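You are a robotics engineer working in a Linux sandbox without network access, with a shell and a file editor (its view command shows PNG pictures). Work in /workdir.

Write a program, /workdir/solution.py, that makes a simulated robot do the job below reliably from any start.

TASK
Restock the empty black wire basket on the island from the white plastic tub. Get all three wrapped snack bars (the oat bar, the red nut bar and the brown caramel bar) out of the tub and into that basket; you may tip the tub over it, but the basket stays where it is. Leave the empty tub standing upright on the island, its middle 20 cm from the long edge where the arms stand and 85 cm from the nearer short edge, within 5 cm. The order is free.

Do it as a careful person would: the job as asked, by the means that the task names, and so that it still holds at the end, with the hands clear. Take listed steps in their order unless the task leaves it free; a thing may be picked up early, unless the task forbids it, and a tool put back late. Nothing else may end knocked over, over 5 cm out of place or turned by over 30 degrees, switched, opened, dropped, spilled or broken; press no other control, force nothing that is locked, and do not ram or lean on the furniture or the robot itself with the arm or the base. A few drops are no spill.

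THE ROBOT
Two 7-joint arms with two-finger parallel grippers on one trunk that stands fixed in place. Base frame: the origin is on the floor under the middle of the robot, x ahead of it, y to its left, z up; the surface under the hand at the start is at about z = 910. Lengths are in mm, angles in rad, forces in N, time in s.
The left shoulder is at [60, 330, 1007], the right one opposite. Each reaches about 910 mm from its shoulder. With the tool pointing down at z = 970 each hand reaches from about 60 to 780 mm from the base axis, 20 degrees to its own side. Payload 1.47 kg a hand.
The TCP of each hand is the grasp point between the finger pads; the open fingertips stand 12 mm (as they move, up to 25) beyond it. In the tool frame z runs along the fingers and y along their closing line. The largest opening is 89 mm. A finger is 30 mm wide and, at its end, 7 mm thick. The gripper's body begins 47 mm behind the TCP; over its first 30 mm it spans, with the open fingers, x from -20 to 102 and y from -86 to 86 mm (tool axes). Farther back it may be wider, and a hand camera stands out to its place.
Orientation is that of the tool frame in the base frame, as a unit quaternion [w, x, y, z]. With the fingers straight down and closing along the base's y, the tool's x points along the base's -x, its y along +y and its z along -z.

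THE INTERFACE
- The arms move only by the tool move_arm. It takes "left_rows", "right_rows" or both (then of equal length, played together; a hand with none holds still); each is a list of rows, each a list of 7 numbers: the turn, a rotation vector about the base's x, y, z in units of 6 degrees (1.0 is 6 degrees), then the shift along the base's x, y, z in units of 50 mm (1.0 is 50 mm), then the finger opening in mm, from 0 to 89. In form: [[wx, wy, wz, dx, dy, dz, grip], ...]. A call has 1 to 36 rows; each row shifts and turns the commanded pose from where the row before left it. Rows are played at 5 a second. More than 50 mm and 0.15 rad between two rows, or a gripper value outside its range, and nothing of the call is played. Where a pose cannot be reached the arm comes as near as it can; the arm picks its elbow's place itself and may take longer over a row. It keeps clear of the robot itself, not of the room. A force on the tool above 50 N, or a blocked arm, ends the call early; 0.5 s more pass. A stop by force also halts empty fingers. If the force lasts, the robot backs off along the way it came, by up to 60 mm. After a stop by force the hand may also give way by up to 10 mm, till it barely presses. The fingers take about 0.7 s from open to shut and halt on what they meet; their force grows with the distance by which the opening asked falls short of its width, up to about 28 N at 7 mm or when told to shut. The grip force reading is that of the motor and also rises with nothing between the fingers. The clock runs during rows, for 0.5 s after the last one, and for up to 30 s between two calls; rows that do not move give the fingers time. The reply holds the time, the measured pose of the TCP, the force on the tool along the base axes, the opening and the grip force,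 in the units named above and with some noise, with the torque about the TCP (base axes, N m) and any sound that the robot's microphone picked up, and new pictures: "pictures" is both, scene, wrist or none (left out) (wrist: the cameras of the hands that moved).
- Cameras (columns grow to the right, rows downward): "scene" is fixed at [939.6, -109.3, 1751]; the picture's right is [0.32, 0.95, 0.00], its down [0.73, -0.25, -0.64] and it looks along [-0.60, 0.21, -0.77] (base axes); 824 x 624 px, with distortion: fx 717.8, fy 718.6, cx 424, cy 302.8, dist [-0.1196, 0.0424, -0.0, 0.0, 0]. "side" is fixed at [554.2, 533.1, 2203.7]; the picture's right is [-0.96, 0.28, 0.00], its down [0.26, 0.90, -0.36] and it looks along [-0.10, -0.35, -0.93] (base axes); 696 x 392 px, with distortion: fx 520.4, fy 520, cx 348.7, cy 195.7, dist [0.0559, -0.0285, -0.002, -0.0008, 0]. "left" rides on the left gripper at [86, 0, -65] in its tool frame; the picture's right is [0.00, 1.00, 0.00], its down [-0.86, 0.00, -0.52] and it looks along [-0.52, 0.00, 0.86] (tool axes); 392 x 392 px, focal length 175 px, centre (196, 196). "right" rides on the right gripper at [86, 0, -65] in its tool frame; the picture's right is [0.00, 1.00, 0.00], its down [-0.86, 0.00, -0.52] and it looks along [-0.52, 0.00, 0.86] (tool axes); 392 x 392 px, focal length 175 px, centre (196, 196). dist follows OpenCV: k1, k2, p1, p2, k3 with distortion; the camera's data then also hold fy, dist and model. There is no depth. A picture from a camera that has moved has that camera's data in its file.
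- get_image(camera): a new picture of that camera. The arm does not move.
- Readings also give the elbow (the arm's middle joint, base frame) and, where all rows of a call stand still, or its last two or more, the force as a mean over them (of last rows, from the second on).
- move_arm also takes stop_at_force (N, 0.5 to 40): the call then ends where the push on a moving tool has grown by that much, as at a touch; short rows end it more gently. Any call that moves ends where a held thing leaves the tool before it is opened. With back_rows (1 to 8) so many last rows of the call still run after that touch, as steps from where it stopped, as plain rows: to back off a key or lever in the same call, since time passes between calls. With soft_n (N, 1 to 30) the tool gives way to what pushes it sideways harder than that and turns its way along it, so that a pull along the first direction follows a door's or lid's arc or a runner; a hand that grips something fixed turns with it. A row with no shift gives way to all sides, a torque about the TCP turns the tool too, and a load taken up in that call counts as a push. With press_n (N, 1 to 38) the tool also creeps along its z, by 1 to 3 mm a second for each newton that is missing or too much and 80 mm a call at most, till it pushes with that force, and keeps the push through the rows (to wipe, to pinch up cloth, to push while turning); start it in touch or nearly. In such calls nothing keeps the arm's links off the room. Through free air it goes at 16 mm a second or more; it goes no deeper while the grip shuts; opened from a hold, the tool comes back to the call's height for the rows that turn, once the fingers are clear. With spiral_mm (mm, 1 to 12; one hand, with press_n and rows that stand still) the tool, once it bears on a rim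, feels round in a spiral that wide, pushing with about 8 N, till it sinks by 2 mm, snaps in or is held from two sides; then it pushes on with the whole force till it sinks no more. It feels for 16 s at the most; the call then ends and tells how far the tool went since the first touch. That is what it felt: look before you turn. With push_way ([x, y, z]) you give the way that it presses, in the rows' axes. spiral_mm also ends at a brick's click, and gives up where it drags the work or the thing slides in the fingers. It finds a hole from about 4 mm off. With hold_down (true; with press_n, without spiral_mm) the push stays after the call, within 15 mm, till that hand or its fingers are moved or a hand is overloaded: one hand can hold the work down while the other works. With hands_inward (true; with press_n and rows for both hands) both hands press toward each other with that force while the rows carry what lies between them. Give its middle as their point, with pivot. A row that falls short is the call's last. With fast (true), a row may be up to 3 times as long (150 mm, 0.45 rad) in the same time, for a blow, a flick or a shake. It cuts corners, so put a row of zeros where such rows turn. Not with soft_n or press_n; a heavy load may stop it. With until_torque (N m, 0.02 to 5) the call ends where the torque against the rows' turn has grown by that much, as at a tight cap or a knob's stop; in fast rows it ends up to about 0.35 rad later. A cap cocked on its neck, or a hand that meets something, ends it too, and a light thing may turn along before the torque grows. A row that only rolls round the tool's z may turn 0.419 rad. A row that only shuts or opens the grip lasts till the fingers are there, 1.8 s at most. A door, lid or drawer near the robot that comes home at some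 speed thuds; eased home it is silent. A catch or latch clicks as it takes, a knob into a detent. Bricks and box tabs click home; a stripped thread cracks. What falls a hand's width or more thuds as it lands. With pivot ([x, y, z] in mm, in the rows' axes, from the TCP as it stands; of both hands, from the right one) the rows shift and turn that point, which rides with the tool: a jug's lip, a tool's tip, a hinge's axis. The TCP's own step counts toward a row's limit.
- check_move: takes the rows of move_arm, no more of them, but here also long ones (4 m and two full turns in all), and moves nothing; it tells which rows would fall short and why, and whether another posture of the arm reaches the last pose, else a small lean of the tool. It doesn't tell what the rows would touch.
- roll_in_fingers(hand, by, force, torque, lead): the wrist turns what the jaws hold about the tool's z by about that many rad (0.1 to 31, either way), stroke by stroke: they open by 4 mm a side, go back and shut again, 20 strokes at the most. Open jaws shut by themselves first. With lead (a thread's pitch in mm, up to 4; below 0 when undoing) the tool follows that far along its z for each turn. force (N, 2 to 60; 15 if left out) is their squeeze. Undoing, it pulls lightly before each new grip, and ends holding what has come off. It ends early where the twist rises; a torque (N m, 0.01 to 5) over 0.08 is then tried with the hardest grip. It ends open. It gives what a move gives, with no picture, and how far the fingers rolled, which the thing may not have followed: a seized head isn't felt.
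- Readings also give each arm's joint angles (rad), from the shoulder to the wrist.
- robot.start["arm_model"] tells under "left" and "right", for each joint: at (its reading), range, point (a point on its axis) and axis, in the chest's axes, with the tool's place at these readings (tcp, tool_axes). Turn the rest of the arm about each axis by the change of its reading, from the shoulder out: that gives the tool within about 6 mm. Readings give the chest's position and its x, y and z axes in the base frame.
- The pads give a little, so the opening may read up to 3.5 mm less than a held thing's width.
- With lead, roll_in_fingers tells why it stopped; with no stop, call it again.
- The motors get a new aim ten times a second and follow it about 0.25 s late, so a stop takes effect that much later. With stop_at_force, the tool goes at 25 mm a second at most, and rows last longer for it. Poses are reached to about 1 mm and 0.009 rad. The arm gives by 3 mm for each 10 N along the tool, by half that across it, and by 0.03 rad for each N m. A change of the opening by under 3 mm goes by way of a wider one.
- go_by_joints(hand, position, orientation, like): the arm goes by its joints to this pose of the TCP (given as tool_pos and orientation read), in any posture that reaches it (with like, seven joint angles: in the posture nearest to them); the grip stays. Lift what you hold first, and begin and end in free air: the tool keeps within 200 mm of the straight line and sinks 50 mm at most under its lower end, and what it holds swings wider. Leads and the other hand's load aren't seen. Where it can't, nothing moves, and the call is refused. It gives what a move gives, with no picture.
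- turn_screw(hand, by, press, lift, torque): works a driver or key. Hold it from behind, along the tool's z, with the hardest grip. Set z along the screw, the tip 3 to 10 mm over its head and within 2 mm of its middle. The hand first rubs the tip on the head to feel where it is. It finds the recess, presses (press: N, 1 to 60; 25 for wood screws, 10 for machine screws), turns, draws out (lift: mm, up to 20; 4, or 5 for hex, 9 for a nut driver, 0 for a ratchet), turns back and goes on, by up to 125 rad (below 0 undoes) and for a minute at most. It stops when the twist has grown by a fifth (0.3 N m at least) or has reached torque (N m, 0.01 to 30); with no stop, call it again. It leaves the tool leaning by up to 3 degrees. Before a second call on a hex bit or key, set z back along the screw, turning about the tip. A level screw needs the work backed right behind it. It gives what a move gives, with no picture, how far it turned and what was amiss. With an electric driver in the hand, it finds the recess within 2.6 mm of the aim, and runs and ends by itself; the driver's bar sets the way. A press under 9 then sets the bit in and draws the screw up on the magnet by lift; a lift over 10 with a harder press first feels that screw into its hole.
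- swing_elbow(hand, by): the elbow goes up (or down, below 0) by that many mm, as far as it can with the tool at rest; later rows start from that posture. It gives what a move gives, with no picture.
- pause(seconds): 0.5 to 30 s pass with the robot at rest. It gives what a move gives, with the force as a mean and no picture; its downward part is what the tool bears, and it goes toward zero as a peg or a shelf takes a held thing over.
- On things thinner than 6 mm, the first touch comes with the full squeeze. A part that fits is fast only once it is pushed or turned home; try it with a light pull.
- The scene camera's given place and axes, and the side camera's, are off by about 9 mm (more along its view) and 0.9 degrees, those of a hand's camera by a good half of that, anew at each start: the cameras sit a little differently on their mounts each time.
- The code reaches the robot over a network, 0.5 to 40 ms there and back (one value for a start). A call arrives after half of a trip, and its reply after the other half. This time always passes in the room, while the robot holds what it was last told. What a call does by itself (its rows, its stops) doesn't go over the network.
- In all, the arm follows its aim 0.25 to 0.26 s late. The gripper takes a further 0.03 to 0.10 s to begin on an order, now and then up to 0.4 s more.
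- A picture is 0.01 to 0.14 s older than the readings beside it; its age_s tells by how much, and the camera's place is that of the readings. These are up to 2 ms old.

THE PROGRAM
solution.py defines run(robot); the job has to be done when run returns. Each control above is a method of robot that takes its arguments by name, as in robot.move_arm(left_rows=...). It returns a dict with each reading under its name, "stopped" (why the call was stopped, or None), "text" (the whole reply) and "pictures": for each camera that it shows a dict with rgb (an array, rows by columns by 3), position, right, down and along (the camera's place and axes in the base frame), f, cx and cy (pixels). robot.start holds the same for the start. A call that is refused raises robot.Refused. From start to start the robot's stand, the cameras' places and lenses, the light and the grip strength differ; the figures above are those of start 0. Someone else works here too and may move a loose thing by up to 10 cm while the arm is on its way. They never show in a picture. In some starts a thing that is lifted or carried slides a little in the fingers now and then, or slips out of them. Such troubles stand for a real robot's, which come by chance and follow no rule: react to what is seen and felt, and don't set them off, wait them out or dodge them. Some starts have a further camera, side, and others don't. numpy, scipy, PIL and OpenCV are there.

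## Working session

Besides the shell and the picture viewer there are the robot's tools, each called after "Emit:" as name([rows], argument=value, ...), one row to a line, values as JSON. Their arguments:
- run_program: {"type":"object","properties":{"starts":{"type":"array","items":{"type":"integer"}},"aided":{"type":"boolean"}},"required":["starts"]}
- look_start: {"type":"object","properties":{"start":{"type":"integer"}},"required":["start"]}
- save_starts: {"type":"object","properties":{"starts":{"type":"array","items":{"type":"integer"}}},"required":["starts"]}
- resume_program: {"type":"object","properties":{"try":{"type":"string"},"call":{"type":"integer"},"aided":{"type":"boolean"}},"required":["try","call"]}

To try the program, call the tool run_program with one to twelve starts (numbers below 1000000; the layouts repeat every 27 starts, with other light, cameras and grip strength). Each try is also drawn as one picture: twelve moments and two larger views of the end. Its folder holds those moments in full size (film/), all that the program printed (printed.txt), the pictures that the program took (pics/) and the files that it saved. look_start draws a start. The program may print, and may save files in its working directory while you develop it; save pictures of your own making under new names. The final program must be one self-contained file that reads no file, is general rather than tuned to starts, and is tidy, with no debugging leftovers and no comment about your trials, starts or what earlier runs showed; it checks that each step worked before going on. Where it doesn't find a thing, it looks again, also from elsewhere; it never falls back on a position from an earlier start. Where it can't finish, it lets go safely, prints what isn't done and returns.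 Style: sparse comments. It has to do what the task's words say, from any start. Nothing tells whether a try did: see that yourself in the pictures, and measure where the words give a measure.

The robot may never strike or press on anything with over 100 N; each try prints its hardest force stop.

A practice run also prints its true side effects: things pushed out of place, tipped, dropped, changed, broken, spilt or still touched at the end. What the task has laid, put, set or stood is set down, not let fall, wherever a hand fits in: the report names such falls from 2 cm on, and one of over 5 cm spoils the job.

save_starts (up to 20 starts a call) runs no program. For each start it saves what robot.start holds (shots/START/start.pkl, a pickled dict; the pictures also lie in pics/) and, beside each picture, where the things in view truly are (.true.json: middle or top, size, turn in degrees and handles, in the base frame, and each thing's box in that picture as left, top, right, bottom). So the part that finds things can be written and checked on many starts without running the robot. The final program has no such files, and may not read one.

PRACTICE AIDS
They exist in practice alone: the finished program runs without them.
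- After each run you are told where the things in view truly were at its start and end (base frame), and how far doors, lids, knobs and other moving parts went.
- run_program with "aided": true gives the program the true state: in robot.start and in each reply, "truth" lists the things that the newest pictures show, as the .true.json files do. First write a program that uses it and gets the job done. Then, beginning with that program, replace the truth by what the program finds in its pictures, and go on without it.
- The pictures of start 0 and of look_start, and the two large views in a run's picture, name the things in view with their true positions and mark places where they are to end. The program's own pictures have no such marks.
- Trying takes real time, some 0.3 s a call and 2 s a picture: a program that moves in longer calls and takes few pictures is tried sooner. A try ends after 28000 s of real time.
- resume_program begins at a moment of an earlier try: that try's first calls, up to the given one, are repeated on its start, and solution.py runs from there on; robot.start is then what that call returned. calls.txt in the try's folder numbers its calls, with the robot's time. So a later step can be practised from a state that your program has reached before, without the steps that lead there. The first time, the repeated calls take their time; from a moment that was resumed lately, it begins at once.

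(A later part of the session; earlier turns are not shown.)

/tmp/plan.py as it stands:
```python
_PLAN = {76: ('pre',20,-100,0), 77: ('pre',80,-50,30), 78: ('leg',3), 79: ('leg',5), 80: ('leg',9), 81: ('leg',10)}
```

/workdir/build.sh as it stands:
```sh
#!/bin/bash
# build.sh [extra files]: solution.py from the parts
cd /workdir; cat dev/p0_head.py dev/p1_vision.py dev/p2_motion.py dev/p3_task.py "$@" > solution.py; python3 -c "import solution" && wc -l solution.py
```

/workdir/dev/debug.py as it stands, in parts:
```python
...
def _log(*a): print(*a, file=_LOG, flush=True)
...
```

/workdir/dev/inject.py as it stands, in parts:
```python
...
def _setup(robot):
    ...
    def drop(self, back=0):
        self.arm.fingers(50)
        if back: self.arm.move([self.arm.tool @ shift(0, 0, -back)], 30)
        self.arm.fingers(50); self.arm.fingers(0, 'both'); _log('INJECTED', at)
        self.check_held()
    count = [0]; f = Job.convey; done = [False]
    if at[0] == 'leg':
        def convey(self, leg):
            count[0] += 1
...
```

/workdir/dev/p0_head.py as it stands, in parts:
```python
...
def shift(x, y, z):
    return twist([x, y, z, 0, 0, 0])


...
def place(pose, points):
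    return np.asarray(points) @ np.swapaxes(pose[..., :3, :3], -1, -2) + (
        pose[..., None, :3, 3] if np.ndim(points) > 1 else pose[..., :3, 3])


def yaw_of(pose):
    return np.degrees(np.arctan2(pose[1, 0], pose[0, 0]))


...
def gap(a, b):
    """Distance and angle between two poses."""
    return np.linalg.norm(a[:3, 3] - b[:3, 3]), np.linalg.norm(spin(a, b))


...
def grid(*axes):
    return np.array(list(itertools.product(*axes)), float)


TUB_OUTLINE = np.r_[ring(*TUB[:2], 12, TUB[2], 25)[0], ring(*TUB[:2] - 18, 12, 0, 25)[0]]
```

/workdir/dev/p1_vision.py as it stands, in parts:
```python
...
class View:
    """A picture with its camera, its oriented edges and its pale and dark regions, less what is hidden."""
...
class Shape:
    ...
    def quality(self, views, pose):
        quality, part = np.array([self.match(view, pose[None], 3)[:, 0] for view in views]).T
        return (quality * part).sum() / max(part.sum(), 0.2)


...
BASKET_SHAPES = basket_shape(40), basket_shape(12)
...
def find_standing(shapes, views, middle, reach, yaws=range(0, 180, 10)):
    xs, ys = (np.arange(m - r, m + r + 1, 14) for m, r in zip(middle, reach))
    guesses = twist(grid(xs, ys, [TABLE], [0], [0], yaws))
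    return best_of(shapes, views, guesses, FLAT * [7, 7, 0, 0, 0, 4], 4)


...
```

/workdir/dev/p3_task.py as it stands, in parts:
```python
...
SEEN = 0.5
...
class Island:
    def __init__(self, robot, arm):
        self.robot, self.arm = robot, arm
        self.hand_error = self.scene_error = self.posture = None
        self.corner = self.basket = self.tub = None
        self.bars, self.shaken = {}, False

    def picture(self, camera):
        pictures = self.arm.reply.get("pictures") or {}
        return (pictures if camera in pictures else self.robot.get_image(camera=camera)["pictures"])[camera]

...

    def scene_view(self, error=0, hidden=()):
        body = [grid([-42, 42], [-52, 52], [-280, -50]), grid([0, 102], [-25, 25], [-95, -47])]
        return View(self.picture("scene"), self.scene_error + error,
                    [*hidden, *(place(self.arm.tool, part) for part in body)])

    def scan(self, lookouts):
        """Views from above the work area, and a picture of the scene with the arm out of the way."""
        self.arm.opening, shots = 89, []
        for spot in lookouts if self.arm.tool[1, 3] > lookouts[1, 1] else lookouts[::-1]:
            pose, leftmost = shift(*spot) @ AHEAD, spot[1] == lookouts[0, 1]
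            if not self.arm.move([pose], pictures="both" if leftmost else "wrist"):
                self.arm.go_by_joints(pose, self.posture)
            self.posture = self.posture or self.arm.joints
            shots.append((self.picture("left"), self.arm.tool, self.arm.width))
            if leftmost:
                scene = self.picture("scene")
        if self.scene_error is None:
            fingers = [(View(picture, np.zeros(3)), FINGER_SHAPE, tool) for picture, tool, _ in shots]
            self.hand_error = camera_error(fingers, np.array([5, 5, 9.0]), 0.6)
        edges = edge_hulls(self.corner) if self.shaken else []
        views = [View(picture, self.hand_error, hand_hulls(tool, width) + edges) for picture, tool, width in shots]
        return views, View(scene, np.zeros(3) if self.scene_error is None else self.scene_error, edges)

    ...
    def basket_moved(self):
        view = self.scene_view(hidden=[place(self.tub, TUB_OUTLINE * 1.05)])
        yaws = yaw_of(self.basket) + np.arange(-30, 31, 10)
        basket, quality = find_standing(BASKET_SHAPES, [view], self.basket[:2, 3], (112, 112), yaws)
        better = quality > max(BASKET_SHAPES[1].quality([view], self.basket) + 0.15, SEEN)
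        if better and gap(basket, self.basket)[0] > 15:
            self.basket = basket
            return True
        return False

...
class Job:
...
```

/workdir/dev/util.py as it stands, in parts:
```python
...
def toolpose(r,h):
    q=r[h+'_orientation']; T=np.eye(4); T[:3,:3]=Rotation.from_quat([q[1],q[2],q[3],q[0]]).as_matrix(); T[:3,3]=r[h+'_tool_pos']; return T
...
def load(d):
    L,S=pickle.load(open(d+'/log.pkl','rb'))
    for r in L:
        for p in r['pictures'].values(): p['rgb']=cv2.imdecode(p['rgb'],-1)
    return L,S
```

View /tmp/a.png

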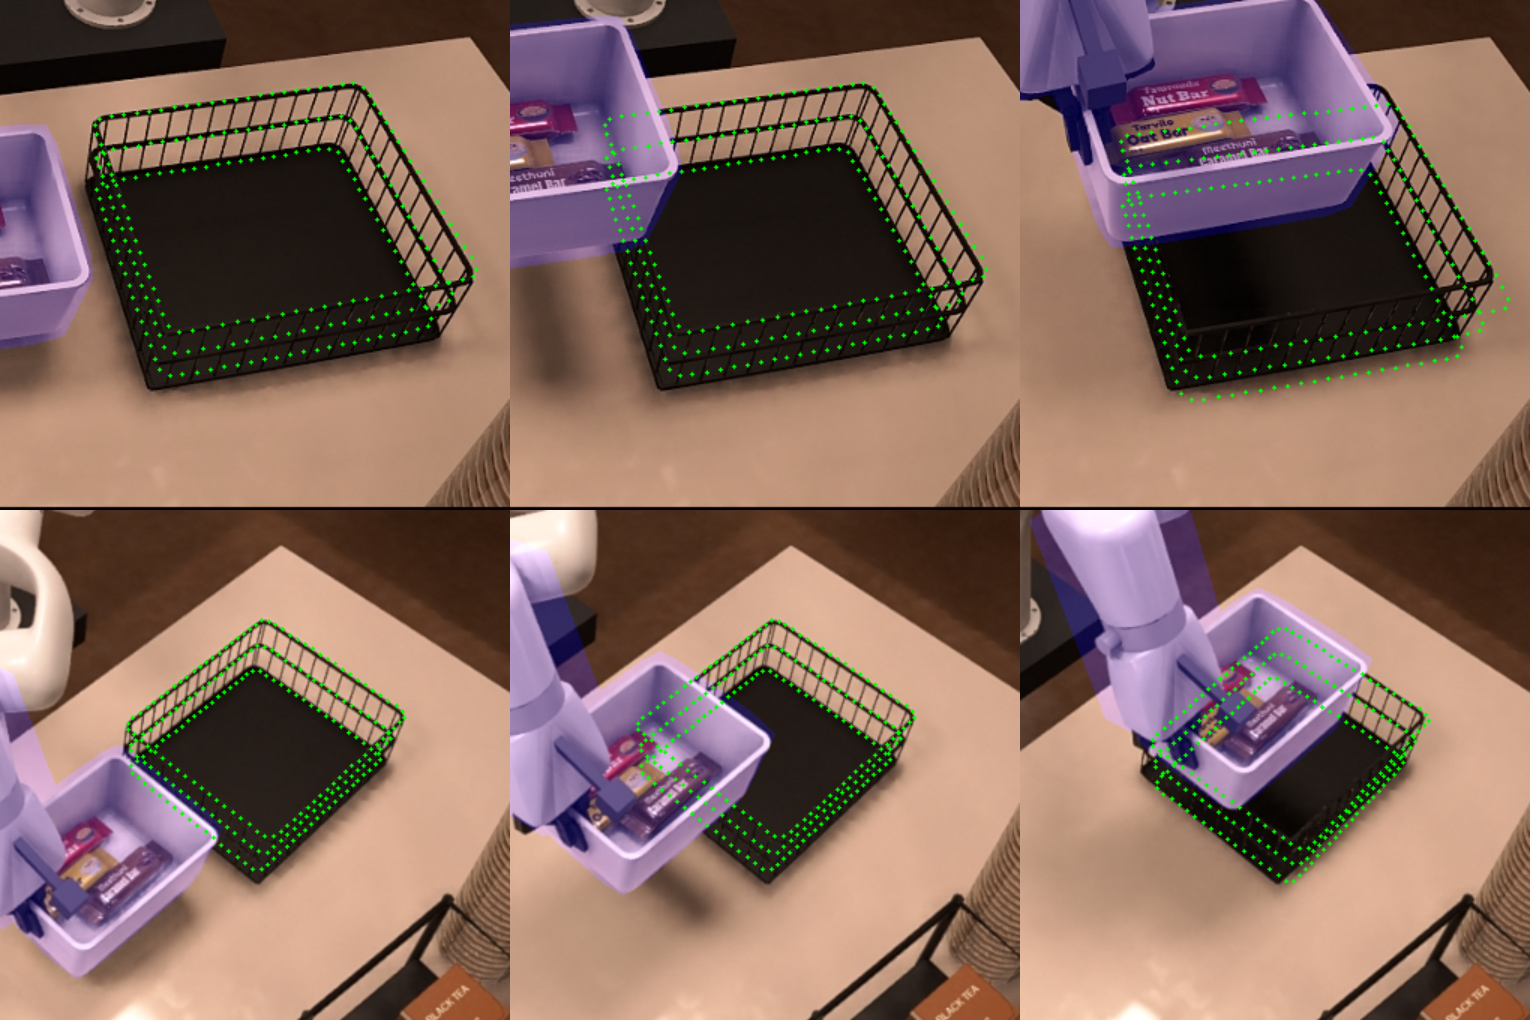

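```bash
cd /workdir; cat > dev/t16.py <<'EOF'
exec(open('/workdir/dev/util.py').read())
from multiprocessing import Pool
def sview(pic,r,st):
    tool=toolpose(r,'left'); body=[grid([-42,42],[-52,52],[-280,-50]),grid([0,102],[-25,25],[-95,-47])]
    return View(pic,st['scene_error'],[place(st['tub'],TUB_OUTLINE*1.05)]+[place(tool,b) for b in body])
def one(d):
    cv2.setNumThreads(1); out=[]; rng=np.random.default_rng(len(d)+int(d[-2:].lstrip('t')))
    try: L,S=load(d)
    except Exception: return out
    sv=[s for s in S if s[0]=='survey']
    if not sv or 'scene_error' not in sv[0][2]: return out
    B=sv[0][2]['basket']; pic=[r for r in L[sv[0][1]-2:sv[0][1]+1] if 'scene' in r['pictures']][0]['pictures']['scene']
    end=sv[1][1] if len(sv)>1 else 1e9
    for k,(name,i,st) in enumerate([s for s in S if s[0]=='basket_moved' and s[1]<end][:3]):
        now=sview(L[i]['pictures']['scene'],L[i],st)
        for size in (0,35,60,95):
            a=rng.uniform(0,6.28); dv=size*np.array([np.cos(a),np.sin(a),0]); old=shift(*dv)@B
            then=sview({**pic,'position':np.array(pic['position'])+dv},L[i],st)
            new,q=find_standing(BASKET_SHAPES,[now],old[:2,3],(112,112),yaw_of(old)+np.arange(-30,31,10))
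            g=[BASKET_SHAPES[1].quality([v],new)-BASKET_SHAPES[1].quality([v],old) for v in (now,then)]
            out.append((k,size,q,g[0],g[1],gap(new,old)[0],gap(new,B)[0]))
    return out
if __name__=='__main__':
    ds=sorted(sum([glob.glob(f'runs/{p}*') for p in ('013','015','016','017','020')],[]))
    with Pool(2) as P: R=np.array(sum(P.map(one,ds),[]))
    np.save('/tmp/R.npy',R)
    for k in range(3):
      for size in (0,35,60,95):
        r=R[(R[:,0]==k)&(R[:,1]==size)]; base=(r[:,2]>SEEN)&(r[:,3]>.15)&(r[:,5]>15); D=r[:,3]-r[:,4]
        print('look',k,'moved',size,'n',len(r),'old rule',base.sum(),'new rule',(base&(D>.25)).sum(),'D min/max',D.min().round(2),D.max().round(2),'worst err accepted',r[base&(D>.25),6].max(initial=0).round())
EOF
OMP_NUM_THREADS=1 python3 dev/t16.py
```

```text
look 0 moved 0 n 16 old rule 0 new rule 0 D min/max -0.01 0.06 worst err accepted 0.0
look 0 moved 35 n 16 old rule 16 new rule 16 D min/max 0.71 1.49 worst err accepted 7.0
look 0 moved 60 n 16 old rule 16 new rule 16 D min/max 0.79 2.12 worst err accepted 7.0
look 0 moved 95 n 16 old rule 16 new rule 16 D min/max 1.38 2.47 worst err accepted 7.0
look 1 moved 0 n 16 old rule 0 new rule 0 D min/max -0.02 0.08 worst err accepted 0.0
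look 1 moved 35 n 16 old rule 16 new rule 16 D min/max 0.47 1.9 worst err accepted 13.0
look 1 moved 60 n 16 old rule 16 new rule 16 D min/max 0.79 2.0 worst err accepted 13.0
look 1 moved 95 n 16 old rule 16 new rule 16 D min/max 1.13 2.59 worst err accepted 13.0
look 2 moved 0 n 15 old rule 2 new rule 0 D min/max -0.02 0.3 worst err accepted 0.0
look 2 moved 35 n 15 old rule 13 new rule 13 D min/max 0.56 1.52 worst err accepted 15.0
look 2 moved 60 n 15 old rule 13 new rule 13 D min/max 0.58 2.12 worst err accepted 15.0
look 2 moved 95 n 15 old rule 13 new rule 13 D min/max 0.74 2.15 worst err accepted 24.0
```

```bash
cd /workdir; python3 - <<'EOF'
p='dev/p3_task.py'; s=open(p).read()
def rep(a,b):
    global s
    assert s.count(a)==1,(a,s.count(a)); s=s.replace(a,b)
rep("        self.hand_error = self.scene_error = self.posture = None\n","        self.hand_error = self.scene_error = self.posture = self.scene = None\n")
rep('''    def scene_view(self, error=0, hidden=()):''','''    def scene_view(self, error=0, hidden=(), picture=None):''')
rep('''        return View(self.picture("scene"), self.scene_error + error,''','''        return View(picture or self.picture("scene"), self.scene_error + error,''')
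rep('''                scene = self.picture("scene")''','''                self.scene = self.picture("scene")''')
rep('''        return views, View(scene, np.zeros(3)''','''        return views, View(self.scene, np.zeros(3)''')
rep('''        view = self.scene_view(hidden=[place(self.tub, TUB_OUTLINE * 1.05)])
        yaws = yaw_of(self.basket) + np.arange(-30, 31, 10)
        basket, quality = find_standing(BASKET_SHAPES, [view], self.basket[:2, 3], (112, 112), yaws)
        better = quality > max(BASKET_SHAPES[1].quality([view], self.basket) + 0.15, SEEN)
        if better and gap(basket, self.basket)[0] > 15:
''','''        """A half hidden basket fits in several places, so a new one counts only if the picture has changed."""
        hidden, fit = [place(self.tub, TUB_OUTLINE * 1.05)], BASKET_SHAPES[1].quality
        now, before = self.scene_view(hidden=hidden), self.scene_view(hidden=hidden, picture=self.scene)
        yaws = yaw_of(self.basket) + np.arange(-30, 31, 10)
        basket, quality = find_standing(BASKET_SHAPES, [now], self.basket[:2, 3], (112, 112), yaws)
        gain, gain_before = (fit([view], basket) - fit([view], self.basket) for view in (now, before))
        if quality > SEEN and gain > max(0.15, gain_before + 0.4) and gap(basket, self.basket)[0] > 15:
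''')
open(p,'w').write(s)
p='dev/inject.py'; s=open(p).read()
rep("_log('INJECTED', at)\n            return r\n        Job.next_step = step\n    if at[0] == 'pre'","_log('INJECTED', at)\n                self.island.scene = {**self.island.scene, 'position': np.array(self.island.scene['position']) + [at[2], at[3], 0]}\n            return r\n        Job.next_step = step\n    if at[0] == 'pre'")
open(p,'w').write(s)
EOF
echo "_PLAN = {82: ('wrong','basket',-40,60)}" > /tmp/plan.py; ./build.sh dev/debug.py dev/inject.py /tmp/plan.py
```

```text
1170 solution.py
```

Emit:
run_program(starts=[82,108821,441124], aided=true)

```text
start 82: the program ran to its end; ended at 117 s after 42 calls; force stops 0; side effects: none; picture: runs/021_start82/film.png
truly, at the start (base frame, mm): snack bar middle [586.0, -54.0, 924.0], turned 92.0 degrees; cookie basket top [600.0, 250.0, 915.0], turned 90.0 degrees; snack bar middle [618.0, -5.0, 924.0], turned 92.0 degrees; snack bar middle [551.0, -30.0, 924.0], turned 90.0 degrees; white tub middle [599.0, -30.0, 952.0], turned 90.0 degrees
truly, at the end (base frame, mm): snack bar middle [592.0, 291.0, 925.0], turned -90.0 degrees; cookie basket top [600.0, 250.0, 915.0], turned 90.0 degrees; snack bar middle [628.0, 290.0, 925.0], turned -92.0 degrees; snack bar middle [555.0, 291.0, 925.0], turned -93.0 degrees; white tub middle [570.0, -257.0, 952.0], turned -15.0 degrees; island snack end top [560.0, -850.0, 910.0], turned 90.0 degrees; cookie basket middle [600.0, 250.0, 955.0], turned 90.0 degrees
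the tub slipped out of the fingers
The bars are in the basket and the tub stands at its place.

start 108821: the program ran to its end; ended at 80 s after 30 calls; force stops 0; side effects: none; picture: runs/021_start108821/film.png
truly, at the start (base frame, mm): snack bar middle [586.0, -5.0, 924.0], turned 92.0 degrees; cookie basket top [600.0, 300.0, 915.0], turned 90.0 degrees; snack bar middle [618.0, 45.0, 924.0], turned 92.0 degrees; snack bar middle [551.0, 20.0, 924.0], turned 90.0 degrees; white tub middle [599.0, 20.0, 952.0], turned 90.0 degrees
truly, at the end (base frame, mm): snack bar middle [582.0, 343.0, 925.0], turned -90.0 degrees; cookie basket top [600.0, 300.0, 915.0], turned 90.0 degrees; snack bar middle [618.0, 345.0, 925.0], turned -92.0 degrees; snack bar middle [543.0, 349.0, 925.0], turned -86.0 degrees; white tub middle [569.0, -207.0, 952.0], turned 15.0 degrees; island snack end top [560.0, -800.0, 910.0], turned 90.0 degrees; cookie basket middle [600.0, 300.0, 955.0], turned 90.0 degrees
The bars are in the basket and the tub stands at its place.

start 441124: the program ran to its end; ended at 78 s after 29 calls; force stops 0; side effects: none; picture: runs/021_start441124/film.png
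truly, at the start (base frame, mm): snack bar middle [586.0, -5.0, 924.0], turned 92.0 degrees; cookie basket top [600.0, 300.0, 915.0], turned 90.0 degrees; snack bar middle [618.0, 45.0, 924.0], turned 92.0 degrees; snack bar middle [551.0, 20.0, 924.0], turned 90.0 degrees; white tub middle [599.0, 20.0, 952.0], turned 90.0 degrees; island snack end top [560.0, -800.0, 910.0], turned 90.0 degrees
truly, at the end (base frame, mm): snack bar middle [585.0, 340.0, 925.0], turned -90.0 degrees; cookie basket top [600.0, 300.0, 915.0], turned 90.0 degrees; snack bar middle [620.0, 348.0, 925.0], turned -90.0 degrees; snack bar middle [544.0, 340.0, 925.0], turned -92.0 degrees; white tub middle [569.0, -217.0, 952.0], turned 15.0 degrees; island snack end top [560.0, -800.0, 910.0], turned 90.0 degrees; cookie basket middle [600.0, 300.0, 955.0], turned 90.0 degrees
The bars are in the basket and the tub stands at its place.
```

```bash
cd /workdir; for d in runs/021_*; do echo $d $(grep "^basket_moved" $d/log.txt | awk '{print $2}'); done; ./build.sh; grep -c "truth\|_PLAN\|open(\|pickle\|_log\|imread\|imwrite" solution.py; awk 'length>120{print FNR": "length}' solution.py; md5sum solution.py
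```

```text
runs/021_start108821 False False False
runs/021_start441124 False False False
runs/021_start82 True False False
1068 solution.py
0
af65734999d4e846fb6227a5f5780668  solution.py
```

Emit:
run_program(starts=[500017,511130,522243,533356,544469,555582,566695,577708,588821,599934,611047,622160])

```text
start 500017: the program ran to its end; ended at 79 s after 29 calls; force stops 0; side effects: none; picture: runs/022_start500017/film.png
truly, at the start (base frame, mm): snack bar middle [586.0, -54.0, 924.0], turned 92.0 degrees; cookie basket top [600.0, 250.0, 915.0], turned 90.0 degrees; snack bar middle [618.0, -5.0, 924.0], turned 92.0 degrees; snack bar middle [551.0, -30.0, 924.0], turned 90.0 degrees; white tub middle [599.0, -30.0, 952.0], turned 90.0 degrees
truly, at the end (base frame, mm): snack bar middle [582.0, 290.0, 925.0], turned -92.0 degrees; cookie basket top [600.0, 250.0, 915.0], turned 90.0 degrees; snack bar middle [621.0, 287.0, 925.0], turned -92.0 degrees; snack bar middle [541.0, 287.0, 925.0], turned -91.0 degrees; white tub middle [566.0, -262.0, 952.0], turned 15.0 degrees; island snack end top [560.0, -850.0, 910.0], turned 90.0 degrees; cookie basket middle [600.0, 250.0, 955.0], turned 90.0 degrees
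The bars are in the basket and the tub stands at its place.

start 511130: the program ran to its end; ended at 78 s after 29 calls; force stops 0; side effects: none; picture: runs/022_start511130/film.png
truly, at the start (base frame, mm): snack bar middle [586.0, -55.0, 924.0], turned 92.0 degrees; cookie basket top [600.0, 250.0, 915.0], turned 90.0 degrees; snack bar middle [618.0, -5.0, 924.0], turned 92.0 degrees; snack bar middle [551.0, -30.0, 924.0], turned 90.0 degrees; white tub middle [599.0, -30.0, 952.0], turned 90.0 degrees; island snack end top [560.0, -850.0, 910.0], turned 90.0 degrees
truly, at the end (base frame, mm): snack bar middle [589.0, 291.0, 925.0], turned -89.0 degrees; cookie basket top [600.0, 250.0, 915.0], turned 90.0 degrees; snack bar middle [625.0, 288.0, 925.0], turned -91.0 degrees; snack bar middle [552.0, 289.0, 925.0], turned -90.0 degrees; white tub middle [571.0, -260.0, 952.0], turned 15.0 degrees; island snack end top [560.0, -850.0, 910.0], turned 90.0 degrees; cookie basket middle [600.0, 250.0, 955.0], turned 90.0 degrees
The bars are in the basket and the tub stands at its place.

start 522243: the program ran to its end; ended at 77 s after 29 calls; force stops 0; side effects: none; picture: runs/022_start522243/film.png
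truly, at the start (base frame, mm): snack bar middle [536.0, -4.0, 924.0], turned 92.0 degrees; cookie basket top [550.0, 300.0, 915.0], turned 90.0 degrees; snack bar middle [568.0, 45.0, 924.0], turned 92.0 degrees; snack bar middle [501.0, 20.0, 924.0], turned 90.0 degrees; white tub middle [549.0, 20.0, 952.0], turned 90.0 degrees
truly, at the end (base frame, mm): snack bar middle [535.0, 337.0, 925.0], turned -89.0 degrees; cookie basket top [550.0, 300.0, 915.0], turned 90.0 degrees; snack bar middle [571.0, 334.0, 925.0], turned -91.0 degrees; snack bar middle [496.0, 339.0, 925.0], turned -91.0 degrees; white tub middle [521.0, -210.0, 952.0], turned 15.0 degrees; island snack end top [510.0, -800.0, 910.0], turned 90.0 degrees; cookie basket middle [550.0, 300.0, 955.0], turned 90.0 degrees; wrapped cup sleeve middle [880.0, 290.0, 1187.0], turned 90.0 degrees
The bars are in the basket and the tub stands at its place.

start 533356: the program ran to its end; ended at 77 s after 29 calls; force stops 0; side effects: none; picture: runs/022_start533356/film.png
truly, at the start (base frame, mm): snack bar middle [586.0, -5.0, 924.0], turned 92.0 degrees; cookie basket top [600.0, 300.0, 915.0], turned 90.0 degrees; snack bar middle [618.0, 45.0, 924.0], turned 92.0 degrees; snack bar middle [551.0, 20.0, 924.0], turned 90.0 degrees; white tub middle [599.0, 20.0, 952.0], turned 90.0 degrees
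truly, at the end (base frame, mm): snack bar middle [589.0, 340.0, 925.0], turned -91.0 degrees; cookie basket top [600.0, 300.0, 915.0], turned 90.0 degrees; snack bar middle [623.0, 336.0, 925.0], turned -93.0 degrees; snack bar middle [545.0, 342.0, 925.0], turned -90.0 degrees; white tub middle [569.0, -211.0, 952.0], turned 16.0 degrees; island snack end top [560.0, -800.0, 910.0], turned 90.0 degrees; cookie basket middle [600.0, 300.0, 955.0], turned 90.0 degrees
The bars are in the basket and the tub stands at its place.

start 544469: the program ran to its end; ended at 78 s after 29 calls; force stops 0; side effects: none; picture: runs/022_start544469/film.png
truly, at the start (base frame, mm): snack bar middle [586.0, -4.0, 924.0], turned 92.0 degrees; cookie basket top [600.0, 300.0, 915.0], turned 90.0 degrees; snack bar middle [618.0, 45.0, 924.0], turned 92.0 degrees; snack bar middle [551.0, 20.0, 924.0], turned 90.0 degrees; white tub middle [599.0, 20.0, 952.0], turned 90.0 degrees; island snack end top [560.0, -800.0, 910.0], turned 90.0 degrees
truly, at the end (base frame, mm): snack bar middle [585.0, 345.0, 925.0], turned -90.0 degrees; cookie basket top [600.0, 300.0, 915.0], turned 90.0 degrees; snack bar middle [622.0, 346.0, 925.0], turned -90.0 degrees; snack bar middle [541.0, 344.0, 925.0], turned -89.0 degrees; white tub middle [568.0, -206.0, 952.0], turned 15.0 degrees; island snack end top [560.0, -800.0, 910.0], turned 90.0 degrees; cookie basket middle [600.0, 300.0, 955.0], turned 90.0 degrees
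The bars are in the basket and the tub stands at its place.

start 555582: the program ran to its end; ended at 77 s after 29 calls; force stops 0; side effects: none; picture: runs/022_start555582/film.png
truly, at the start (base frame, mm): snack bar middle [536.0, -5.0, 924.0], turned 92.0 degrees; cookie basket top [550.0, 300.0, 915.0], turned 90.0 degrees; snack bar middle [568.0, 45.0, 924.0], turned 92.0 degrees; snack bar middle [501.0, 20.0, 924.0], turned 90.0 degrees; white tub middle [549.0, 20.0, 952.0], turned 90.0 degrees; cookie basket middle [550.0, 300.0, 955.0], turned 90.0 degrees
truly, at the end (base frame, mm): snack bar middle [535.0, 339.0, 925.0], turned -91.0 degrees; cookie basket top [550.0, 300.0, 915.0], turned 90.0 degrees; snack bar middle [570.0, 339.0, 925.0], turned -93.0 degrees; snack bar middle [499.0, 338.0, 925.0], turned -93.0 degrees; white tub middle [524.0, -209.0, 952.0], turned 15.0 degrees; island snack end top [510.0, -800.0, 910.0], turned 90.0 degrees; cookie basket middle [550.0, 300.0, 955.0], turned 90.0 degrees; wrapped cup sleeve middle [880.0, 290.0, 1187.0], turned 90.0 degrees
The bars are in the basket and the tub stands at its place.

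start 566695: the program ran to its end; ended at 79 s after 29 calls; force stops 0; side effects: none; picture: runs/022_start566695/film.png
truly, at the start (base frame, mm): snack bar middle [586.0, -4.0, 924.0], turned 92.0 degrees; cookie basket top [600.0, 300.0, 915.0], turned 90.0 degrees; snack bar middle [618.0, 45.0, 924.0], turned 92.0 degrees; snack bar middle [551.0, 20.0, 924.0], turned 90.0 degrees; white tub middle [599.0, 20.0, 952.0], turned 90.0 degrees; cookie basket middle [600.0, 300.0, 955.0], turned 90.0 degrees
truly, at the end (base frame, mm): snack bar middle [581.0, 344.0, 925.0], turned -88.0 degrees; cookie basket top [600.0, 300.0, 915.0], turned 90.0 degrees; snack bar middle [616.0, 342.0, 925.0], turned -90.0 degrees; snack bar middle [543.0, 345.0, 925.0], turned -82.0 degrees; white tub middle [570.0, -210.0, 952.0], turned 15.0 degrees; island snack end top [560.0, -800.0, 910.0], turned 90.0 degrees; cookie basket middle [600.0, 300.0, 955.0], turned 90.0 degrees
The bars are in the basket and the tub stands at its place.

start 577708: the program ran to its end; ended at 81 s after 29 calls; force stops 0; side effects: none; picture: runs/022_start577708/film.png
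truly, at the start (base frame, mm): snack bar middle [586.0, -54.0, 924.0], turned 92.0 degrees; cookie basket top [600.0, 250.0, 915.0], turned 90.0 degrees; snack bar middle [618.0, -5.0, 924.0], turned 92.0 degrees; snack bar middle [551.0, -30.0, 924.0], turned 90.0 degrees; white tub middle [599.0, -30.0, 952.0], turned 90.0 degrees; cookie basket middle [600.0, 250.0, 955.0], turned 90.0 degrees
truly, at the end (base frame, mm): snack bar middle [584.0, 297.0, 925.0], turned -90.0 degrees; cookie basket top [600.0, 250.0, 915.0], turned 90.0 degrees; snack bar middle [621.0, 295.0, 925.0], turned -91.0 degrees; snack bar middle [547.0, 296.0, 925.0], turned -90.0 degrees; white tub middle [569.0, -256.0, 952.0], turned 15.0 degrees; island snack end top [560.0, -850.0, 910.0], turned 90.0 degrees; cookie basket middle [600.0, 250.0, 955.0], turned 90.0 degrees
The bars are in the basket and the tub stands at its place.

start 588821: the program ran to its end; ended at 110 s after 42 calls; force stops 0; side effects: none; picture: runs/022_start588821/film.png
truly, at the start (base frame, mm): snack bar middle [586.0, -5.0, 924.0], turned 92.0 degrees; cookie basket top [600.0, 300.0, 915.0], turned 90.0 degrees; snack bar middle [618.0, 45.0, 924.0], turned 92.0 degrees; snack bar middle [551.0, 20.0, 924.0], turned 90.0 degrees; white tub middle [599.0, 20.0, 952.0], turned 90.0 degrees
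truly, at the end (base frame, mm): snack bar middle [584.0, 342.0, 925.0], turned -93.0 degrees; cookie basket top [600.0, 300.0, 915.0], turned 90.0 degrees; snack bar middle [620.0, 332.0, 925.0], turned -92.0 degrees; snack bar middle [544.0, 334.0, 925.0], turned -92.0 degrees; white tub middle [567.0, -213.0, 952.0], turned 15.0 degrees; island snack end top [560.0, -800.0, 910.0], turned 90.0 degrees; cookie basket middle [600.0, 300.0, 955.0], turned 90.0 degrees
the tub slid in the fingers
the tub slipped out of the fingers
The bars are in the basket and the tub stands at its place.

start 599934: the program ran to its end; ended at 78 s after 29 calls; force stops 0; side effects: none; picture: runs/022_start599934/film.png
truly, at the start (base frame, mm): snack bar middle [586.0, -5.0, 924.0], turned 92.0 degrees; cookie basket top [600.0, 300.0, 915.0], turned 90.0 degrees; snack bar middle [618.0, 45.0, 924.0], turned 92.0 degrees; snack bar middle [551.0, 20.0, 924.0], turned 90.0 degrees; white tub middle [599.0, 20.0, 952.0], turned 90.0 degrees; island snack end top [560.0, -800.0, 910.0], turned 90.0 degrees
truly, at the end (base frame, mm): snack bar middle [585.0, 335.0, 925.0], turned -90.0 degrees; cookie basket top [600.0, 300.0, 915.0], turned 90.0 degrees; snack bar middle [620.0, 335.0, 925.0], turned -91.0 degrees; snack bar middle [548.0, 340.0, 925.0], turned -91.0 degrees; white tub middle [568.0, -207.0, 952.0], turned 15.0 degrees; island snack end top [560.0, -800.0, 910.0], turned 90.0 degrees; cookie basket middle [600.0, 300.0, 955.0], turned 90.0 degrees
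The bars are in the basket and the tub stands at its place.

start 611047: the program ran to its end; ended at 81 s after 31 calls; force stops 0; side effects: none; picture: runs/022_start611047/film.png
truly, at the start (base frame, mm): snack bar middle [586.0, -55.0, 924.0], turned 92.0 degrees; cookie basket top [600.0, 250.0, 915.0], turned 90.0 degrees; snack bar middle [618.0, -5.0, 924.0], turned 92.0 degrees; snack bar middle [551.0, -30.0, 924.0], turned 90.0 degrees; white tub middle [599.0, -30.0, 952.0], turned 90.0 degrees; cookie basket middle [600.0, 250.0, 955.0], turned 90.0 degrees
truly, at the end (base frame, mm): snack bar middle [582.0, 291.0, 925.0], turned -90.0 degrees; cookie basket top [600.0, 250.0, 915.0], turned 90.0 degrees; snack bar middle [618.0, 287.0, 925.0], turned -92.0 degrees; snack bar middle [539.0, 293.0, 925.0], turned -88.0 degrees; white tub middle [564.0, -264.0, 952.0], turned 16.0 degrees; island snack end top [560.0, -850.0, 910.0], turned 90.0 degrees; cookie basket middle [600.0, 250.0, 955.0], turned 90.0 degrees
The bars are in the basket and the tub stands at its place.

start 622160: the program ran to its end; ended at 78 s after 29 calls; force stops 0; side effects: none; picture: runs/022_start622160/film.png
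truly, at the start (base frame, mm): snack bar middle [586.0, -4.0, 924.0], turned 92.0 degrees; cookie basket top [600.0, 300.0, 915.0], turned 90.0 degrees; snack bar middle [618.0, 45.0, 924.0], turned 92.0 degrees; snack bar middle [551.0, 20.0, 924.0], turned 90.0 degrees; white tub middle [599.0, 20.0, 952.0], turned 90.0 degrees
truly, at the end (base frame, mm): snack bar middle [584.0, 341.0, 925.0], turned -92.0 degrees; cookie basket top [600.0, 300.0, 915.0], turned 90.0 degrees; snack bar middle [627.0, 334.0, 925.0], turned -88.0 degrees; snack bar middle [544.0, 343.0, 925.0], turned -86.0 degrees; white tub middle [571.0, -213.0, 952.0], turned 15.0 degrees; island snack end top [560.0, -800.0, 910.0], turned 90.0 degrees; cookie basket middle [600.0, 300.0, 955.0], turned 90.0 degrees
The bars are in the basket and the tub stands at its place.
```

Emit:
run_program(starts=[700003,713116,726229,739342,752455,765568,778681,791794,804907,818020,831133,844246])

```text
start 700003: the program ran to its end; ended at 82 s after 29 calls; force stops 0; side effects: none; picture: runs/023_start700003/film.png
truly, at the start (base frame, mm): snack bar middle [586.0, -55.0, 924.0], turned 92.0 degrees; cookie basket top [600.0, 250.0, 915.0], turned 90.0 degrees; snack bar middle [618.0, -5.0, 924.0], turned 92.0 degrees; snack bar middle [551.0, -30.0, 924.0], turned 90.0 degrees; white tub middle [599.0, -30.0, 952.0], turned 90.0 degrees; island snack end top [560.0, -850.0, 910.0], turned 90.0 degrees; cookie basket middle [600.0, 250.0, 955.0], turned 90.0 degrees
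truly, at the end (base frame, mm): snack bar middle [582.0, 285.0, 925.0], turned -89.0 degrees; cookie basket top [600.0, 250.0, 915.0], turned 90.0 degrees; snack bar middle [617.0, 285.0, 925.0], turned -91.0 degrees; snack bar middle [540.0, 285.0, 925.0], turned -91.0 degrees; white tub middle [566.0, -258.0, 952.0], turned 15.0 degrees; island snack end top [560.0, -850.0, 910.0], turned 90.0 degrees; cookie basket middle [600.0, 250.0, 955.0], turned 90.0 degrees
The bars are in the basket and the tub stands at its place.

start 713116: the program ran to its end; ended at 79 s after 29 calls; force stops 0; side effects: none; picture: runs/023_start713116/film.png
truly, at the start (base frame, mm): snack bar middle [586.0, -4.0, 924.0], turned 92.0 degrees; cookie basket top [600.0, 300.0, 915.0], turned 90.0 degrees; snack bar middle [618.0, 45.0, 924.0], turned 92.0 degrees; snack bar middle [551.0, 20.0, 924.0], turned 90.0 degrees; white tub middle [599.0, 20.0, 952.0], turned 90.0 degrees; island snack end top [560.0, -800.0, 910.0], turned 90.0 degrees
truly, at the end (base frame, mm): snack bar middle [582.0, 345.0, 925.0], turned -92.0 degrees; cookie basket top [600.0, 300.0, 915.0], turned 90.0 degrees; snack bar middle [617.0, 341.0, 925.0], turned -93.0 degrees; snack bar middle [541.0, 338.0, 925.0], turned -93.0 degrees; white tub middle [564.0, -210.0, 952.0], turned 16.0 degrees; island snack end top [560.0, -800.0, 910.0], turned 90.0 degrees; cookie basket middle [600.0, 300.0, 955.0], turned 90.0 degrees
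The bars are in the basket and the tub stands at its place.

start 726229: the program ran to its end; ended at 80 s after 29 calls; force stops 0; side effects: none; picture: runs/023_start726229/film.png
truly, at the start (base frame, mm): snack bar middle [586.0, -55.0, 924.0], turned 92.0 degrees; cookie basket top [600.0, 250.0, 915.0], turned 90.0 degrees; snack bar middle [618.0, -5.0, 924.0], turned 92.0 degrees; snack bar middle [551.0, -30.0, 924.0], turned 90.0 degrees; white tub middle [599.0, -30.0, 952.0], turned 90.0 degrees; cookie basket middle [600.0, 250.0, 955.0], turned 90.0 degrees
truly, at the end (base frame, mm): snack bar middle [581.0, 292.0, 925.0], turned -85.0 degrees; cookie basket top [600.0, 250.0, 915.0], turned 90.0 degrees; snack bar middle [623.0, 289.0, 925.0], turned -91.0 degrees; snack bar middle [544.0, 291.0, 925.0], turned -85.0 degrees; white tub middle [571.0, -260.0, 952.0], turned 15.0 degrees; island snack end top [560.0, -850.0, 910.0], turned 90.0 degrees; cookie basket middle [600.0, 250.0, 955.0], turned 90.0 degrees
The bars are in the basket and the tub stands at its place.

start 739342: the program ran to its end; ended at 80 s after 29 calls; force stops 0; side effects: none; picture: runs/023_start739342/film.png
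truly, at the start (base frame, mm): snack bar middle [586.0, -54.0, 924.0], turned 92.0 degrees; cookie basket top [600.0, 250.0, 915.0], turned 90.0 degrees; snack bar middle [618.0, -5.0, 924.0], turned 92.0 degrees; snack bar middle [551.0, -30.0, 924.0], turned 90.0 degrees; white tub middle [599.0, -30.0, 952.0], turned 90.0 degrees; cookie basket middle [600.0, 250.0, 955.0], turned 90.0 degrees
truly, at the end (base frame, mm): snack bar middle [588.0, 294.0, 925.0], turned -89.0 degrees; cookie basket top [600.0, 250.0, 915.0], turned 90.0 degrees; snack bar middle [624.0, 290.0, 925.0], turned -90.0 degrees; snack bar middle [546.0, 293.0, 925.0], turned -87.0 degrees; white tub middle [572.0, -255.0, 952.0], turned 15.0 degrees; island snack end top [560.0, -850.0, 910.0], turned 90.0 degrees; cookie basket middle [600.0, 250.0, 955.0], turned 90.0 degrees
The bars are in the basket and the tub stands at its place.

start 752455: the program ran to its end; ended at 80 s after 29 calls; force stops 0; side effects: none; picture: runs/023_start752455/film.png
truly, at the start (base frame, mm): snack bar middle [586.0, -4.0, 924.0], turned 92.0 degrees; cookie basket top [600.0, 300.0, 915.0], turned 90.0 degrees; snack bar middle [618.0, 45.0, 924.0], turned 92.0 degrees; snack bar middle [551.0, 20.0, 924.0], turned 90.0 degrees; white tub middle [599.0, 20.0, 952.0], turned 90.0 degrees; island snack end top [560.0, -800.0, 910.0], turned 90.0 degrees; cookie basket middle [600.0, 300.0, 955.0], turned 90.0 degrees
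truly, at the end (base frame, mm): snack bar middle [579.0, 353.0, 925.0], turned -89.0 degrees; cookie basket top [600.0, 300.0, 915.0], turned 90.0 degrees; snack bar middle [620.0, 342.0, 925.0], turned -92.0 degrees; snack bar middle [541.0, 342.0, 925.0], turned -91.0 degrees; white tub middle [569.0, -206.0, 952.0], turned 15.0 degrees; island snack end top [560.0, -800.0, 910.0], turned 90.0 degrees; cookie basket middle [600.0, 300.0, 955.0], turned 90.0 degrees
The bars are in the basket and the tub stands at its place.

start 765568: the program ran to its end; ended at 76 s after 29 calls; force stops 0; side effects: none; picture: runs/023_start765568/film.png
truly, at the start (base frame, mm): snack bar middle [586.0, -54.0, 924.0], turned 92.0 degrees; cookie basket top [600.0, 250.0, 915.0], turned 90.0 degrees; snack bar middle [618.0, -5.0, 924.0], turned 92.0 degrees; snack bar middle [551.0, -30.0, 924.0], turned 90.0 degrees; white tub middle [599.0, -30.0, 952.0], turned 90.0 degrees
truly, at the end (base frame, mm): snack bar middle [587.0, 289.0, 925.0], turned -91.0 degrees; cookie basket top [600.0, 250.0, 915.0], turned 90.0 degrees; snack bar middle [625.0, 282.0, 925.0], turned -90.0 degrees; snack bar middle [547.0, 290.0, 925.0], turned -92.0 degrees; white tub middle [569.0, -259.0, 952.0], turned 15.0 degrees; island snack end top [560.0, -850.0, 910.0], turned 90.0 degrees; cookie basket middle [600.0, 250.0, 955.0], turned 90.0 degrees
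The bars are in the basket and the tub stands at its place.

start 778681: the program ran to its end; ended at 80 s after 33 calls; force stops 0; side effects: none; picture: runs/023_start778681/film.png
truly, at the start (base frame, mm): snack bar middle [586.0, -54.0, 924.0], turned 92.0 degrees; cookie basket top [600.0, 250.0, 915.0], turned 90.0 degrees; snack bar middle [618.0, -5.0, 924.0], turned 92.0 degrees; snack bar middle [551.0, -30.0, 924.0], turned 90.0 degrees; white tub middle [599.0, -30.0, 952.0], turned 90.0 degrees; island snack end top [560.0, -850.0, 910.0], turned 90.0 degrees; cookie basket middle [600.0, 250.0, 955.0], turned 90.0 degrees
truly, at the end (base frame, mm): snack bar middle [579.0, 290.0, 925.0], turned -89.0 degrees; cookie basket top [600.0, 250.0, 915.0], turned 90.0 degrees; snack bar middle [616.0, 285.0, 925.0], turned -91.0 degrees; snack bar middle [542.0, 287.0, 925.0], turned -90.0 degrees; white tub middle [567.0, -260.0, 952.0], turned 0.0 degrees; island snack end top [560.0, -850.0, 910.0], turned 90.0 degrees; cookie basket middle [600.0, 250.0, 955.0], turned 90.0 degrees
The bars are in the basket and the tub stands at its place.

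start 791794: the program ran to its end; ended at 80 s after 29 calls; force stops 0; side effects: none; picture: runs/023_start791794/film.png
truly, at the start (base frame, mm): snack bar middle [586.0, -5.0, 924.0], turned 92.0 degrees; cookie basket top [600.0, 300.0, 915.0], turned 90.0 degrees; snack bar middle [618.0, 45.0, 924.0], turned 92.0 degrees; snack bar middle [551.0, 20.0, 924.0], turned 90.0 degrees; white tub middle [599.0, 20.0, 952.0], turned 90.0 degrees; island snack end top [560.0, -800.0, 910.0], turned 90.0 degrees; cookie basket middle [600.0, 300.0, 955.0], turned 90.0 degrees
truly, at the end (base frame, mm): snack bar middle [587.0, 338.0, 925.0], turned -90.0 degrees; cookie basket top [600.0, 300.0, 915.0], turned 90.0 degrees; snack bar middle [623.0, 338.0, 925.0], turned -91.0 degrees; snack bar middle [546.0, 339.0, 925.0], turned -92.0 degrees; white tub middle [571.0, -208.0, 952.0], turned 16.0 degrees; island snack end top [560.0, -800.0, 910.0], turned 90.0 degrees; cookie basket middle [600.0, 300.0, 955.0], turned 90.0 degrees
The bars are in the basket and the tub stands at its place.

start 804907: the program ran to its end; ended at 81 s after 30 calls; force stops 0; side effects: none; picture: runs/023_start804907/film.png
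truly, at the start (base frame, mm): snack bar middle [586.0, -55.0, 924.0], turned 92.0 degrees; cookie basket top [600.0, 250.0, 915.0], turned 90.0 degrees; snack bar middle [618.0, -5.0, 924.0], turned 92.0 degrees; snack bar middle [551.0, -30.0, 924.0], turned 90.0 degrees; white tub middle [599.0, -30.0, 952.0], turned 90.0 degrees; island snack end top [560.0, -850.0, 910.0], turned 90.0 degrees
truly, at the end (base frame, mm): snack bar middle [581.0, 291.0, 925.0], turned -90.0 degrees; cookie basket top [600.0, 250.0, 915.0], turned 90.0 degrees; snack bar middle [616.0, 286.0, 925.0], turned -92.0 degrees; snack bar middle [545.0, 288.0, 925.0], turned -91.0 degrees; white tub middle [565.0, -262.0, 952.0], turned 15.0 degrees; island snack end top [560.0, -850.0, 910.0], turned 90.0 degrees; cookie basket middle [600.0, 250.0, 955.0], turned 90.0 degrees
The bars are in the basket and the tub stands at its place.

start 818020: the program ran to its end; ended at 79 s after 29 calls; force stops 0; side effects: none; picture: runs/023_start818020/film.png
truly, at the start (base frame, mm): snack bar middle [586.0, -54.0, 924.0], turned 92.0 degrees; cookie basket top [600.0, 250.0, 915.0], turned 90.0 degrees; snack bar middle [618.0, -5.0, 924.0], turned 92.0 degrees; snack bar middle [551.0, -30.0, 924.0], turned 90.0 degrees; white tub middle [599.0, -30.0, 952.0], turned 90.0 degrees
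truly, at the end (base frame, mm): snack bar middle [583.0, 290.0, 925.0], turned -90.0 degrees; cookie basket top [600.0, 250.0, 915.0], turned 90.0 degrees; snack bar middle [621.0, 285.0, 925.0], turned -92.0 degrees; snack bar middle [543.0, 292.0, 925.0], turned -88.0 degrees; white tub middle [569.0, -260.0, 952.0], turned 16.0 degrees; island snack end top [560.0, -850.0, 910.0], turned 90.0 degrees; cookie basket middle [600.0, 250.0, 955.0], turned 90.0 degrees
The bars are in the basket and the tub stands at its place.

start 831133: the program ran to its end; ended at 77 s after 29 calls; force stops 0; side effects: none; picture: runs/023_start831133/film.png
truly, at the start (base frame, mm): snack bar middle [586.0, -4.0, 924.0], turned 92.0 degrees; cookie basket top [600.0, 300.0, 915.0], turned 90.0 degrees; snack bar middle [618.0, 45.0, 924.0], turned 92.0 degrees; snack bar middle [551.0, 20.0, 924.0], turned 90.0 degrees; white tub middle [599.0, 20.0, 952.0], turned 90.0 degrees
truly, at the end (base frame, mm): snack bar middle [584.0, 344.0, 925.0], turned -90.0 degrees; cookie basket top [600.0, 300.0, 915.0], turned 90.0 degrees; snack bar middle [621.0, 340.0, 925.0], turned -91.0 degrees; snack bar middle [541.0, 344.0, 925.0], turned -88.0 degrees; white tub middle [570.0, -209.0, 952.0], turned 15.0 degrees; island snack end top [560.0, -800.0, 910.0], turned 90.0 degrees; cookie basket middle [600.0, 300.0, 955.0], turned 90.0 degrees
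The bars are in the basket and the tub stands at its place.

start 844246: the program ran to its end; ended at 78 s after 29 calls; force stops 0; side effects: none; picture: runs/023_start844246/film.png
truly, at the start (base frame, mm): snack bar middle [586.0, -55.0, 924.0], turned 92.0 degrees; cookie basket top [600.0, 250.0, 915.0], turned 90.0 degrees; snack bar middle [618.0, -5.0, 924.0], turned 92.0 degrees; snack bar middle [551.0, -30.0, 924.0], turned 90.0 degrees; white tub middle [599.0, -30.0, 952.0], turned 90.0 degrees
truly, at the end (base frame, mm): snack bar middle [582.0, 290.0, 925.0], turned -89.0 degrees; cookie basket top [600.0, 250.0, 915.0], turned 90.0 degrees; snack bar middle [618.0, 289.0, 925.0], turned -90.0 degrees; snack bar middle [545.0, 283.0, 925.0], turned -91.0 degrees; white tub middle [569.0, -257.0, 952.0], turned 15.0 degrees; island snack end top [560.0, -850.0, 910.0], turned 90.0 degrees; cookie basket middle [600.0, 250.0, 955.0], turned 90.0 degrees
The bars are in the basket and the tub stands at its place.
```

```bash
cd /workdir; for d in 022_start611047 023_start778681 023_start804907; do echo "$d: checks at $(awk '$4=="check_move"{print $1}' runs/$d/calls.txt | tr '\n' ' ') of $(wc -l < runs/$d/calls.txt)"; done; md5sum solution.py runs/022_start500017/solution.py runs/023_start844246/solution.py
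python3 - <<'EOF'
import cv2,glob,numpy as np
rows=[]
for d in ('022_start611047','023_start778681','023_start804907'):
    f=sorted(glob.glob(f'/workdir/runs/{d}/pics/*_left.png'))[5:-3]
    f=[f[k] for k in np.linspace(0,len(f)-1,6).round().astype(int)]
    rows.append(np.hstack([cv2.putText(cv2.resize(cv2.imread(p),(213,213)),f'{d[9:]} {p[-12:-9]}',(4,14),0,.45,(0,255,0),1) for p in f]))
film=cv2.imread('/workdir/runs/022_start588821/film.png')[:600,:1278]
cv2.imwrite('/tmp/extra.png',np.vstack([film]+rows))
EOF
```

```text
022_start611047: checks at 6 10 20  of 31
023_start778681: checks at 6 10 20 21 22 23  of 33
023_start804907: checks at 6 10 20  of 30
af65734999d4e846fb6227a5f5780668  solution.py
af65734999d4e846fb6227a5f5780668  runs/022_start500017/solution.py
af65734999d4e846fb6227a5f5780668  runs/023_start844246/solution.py
```

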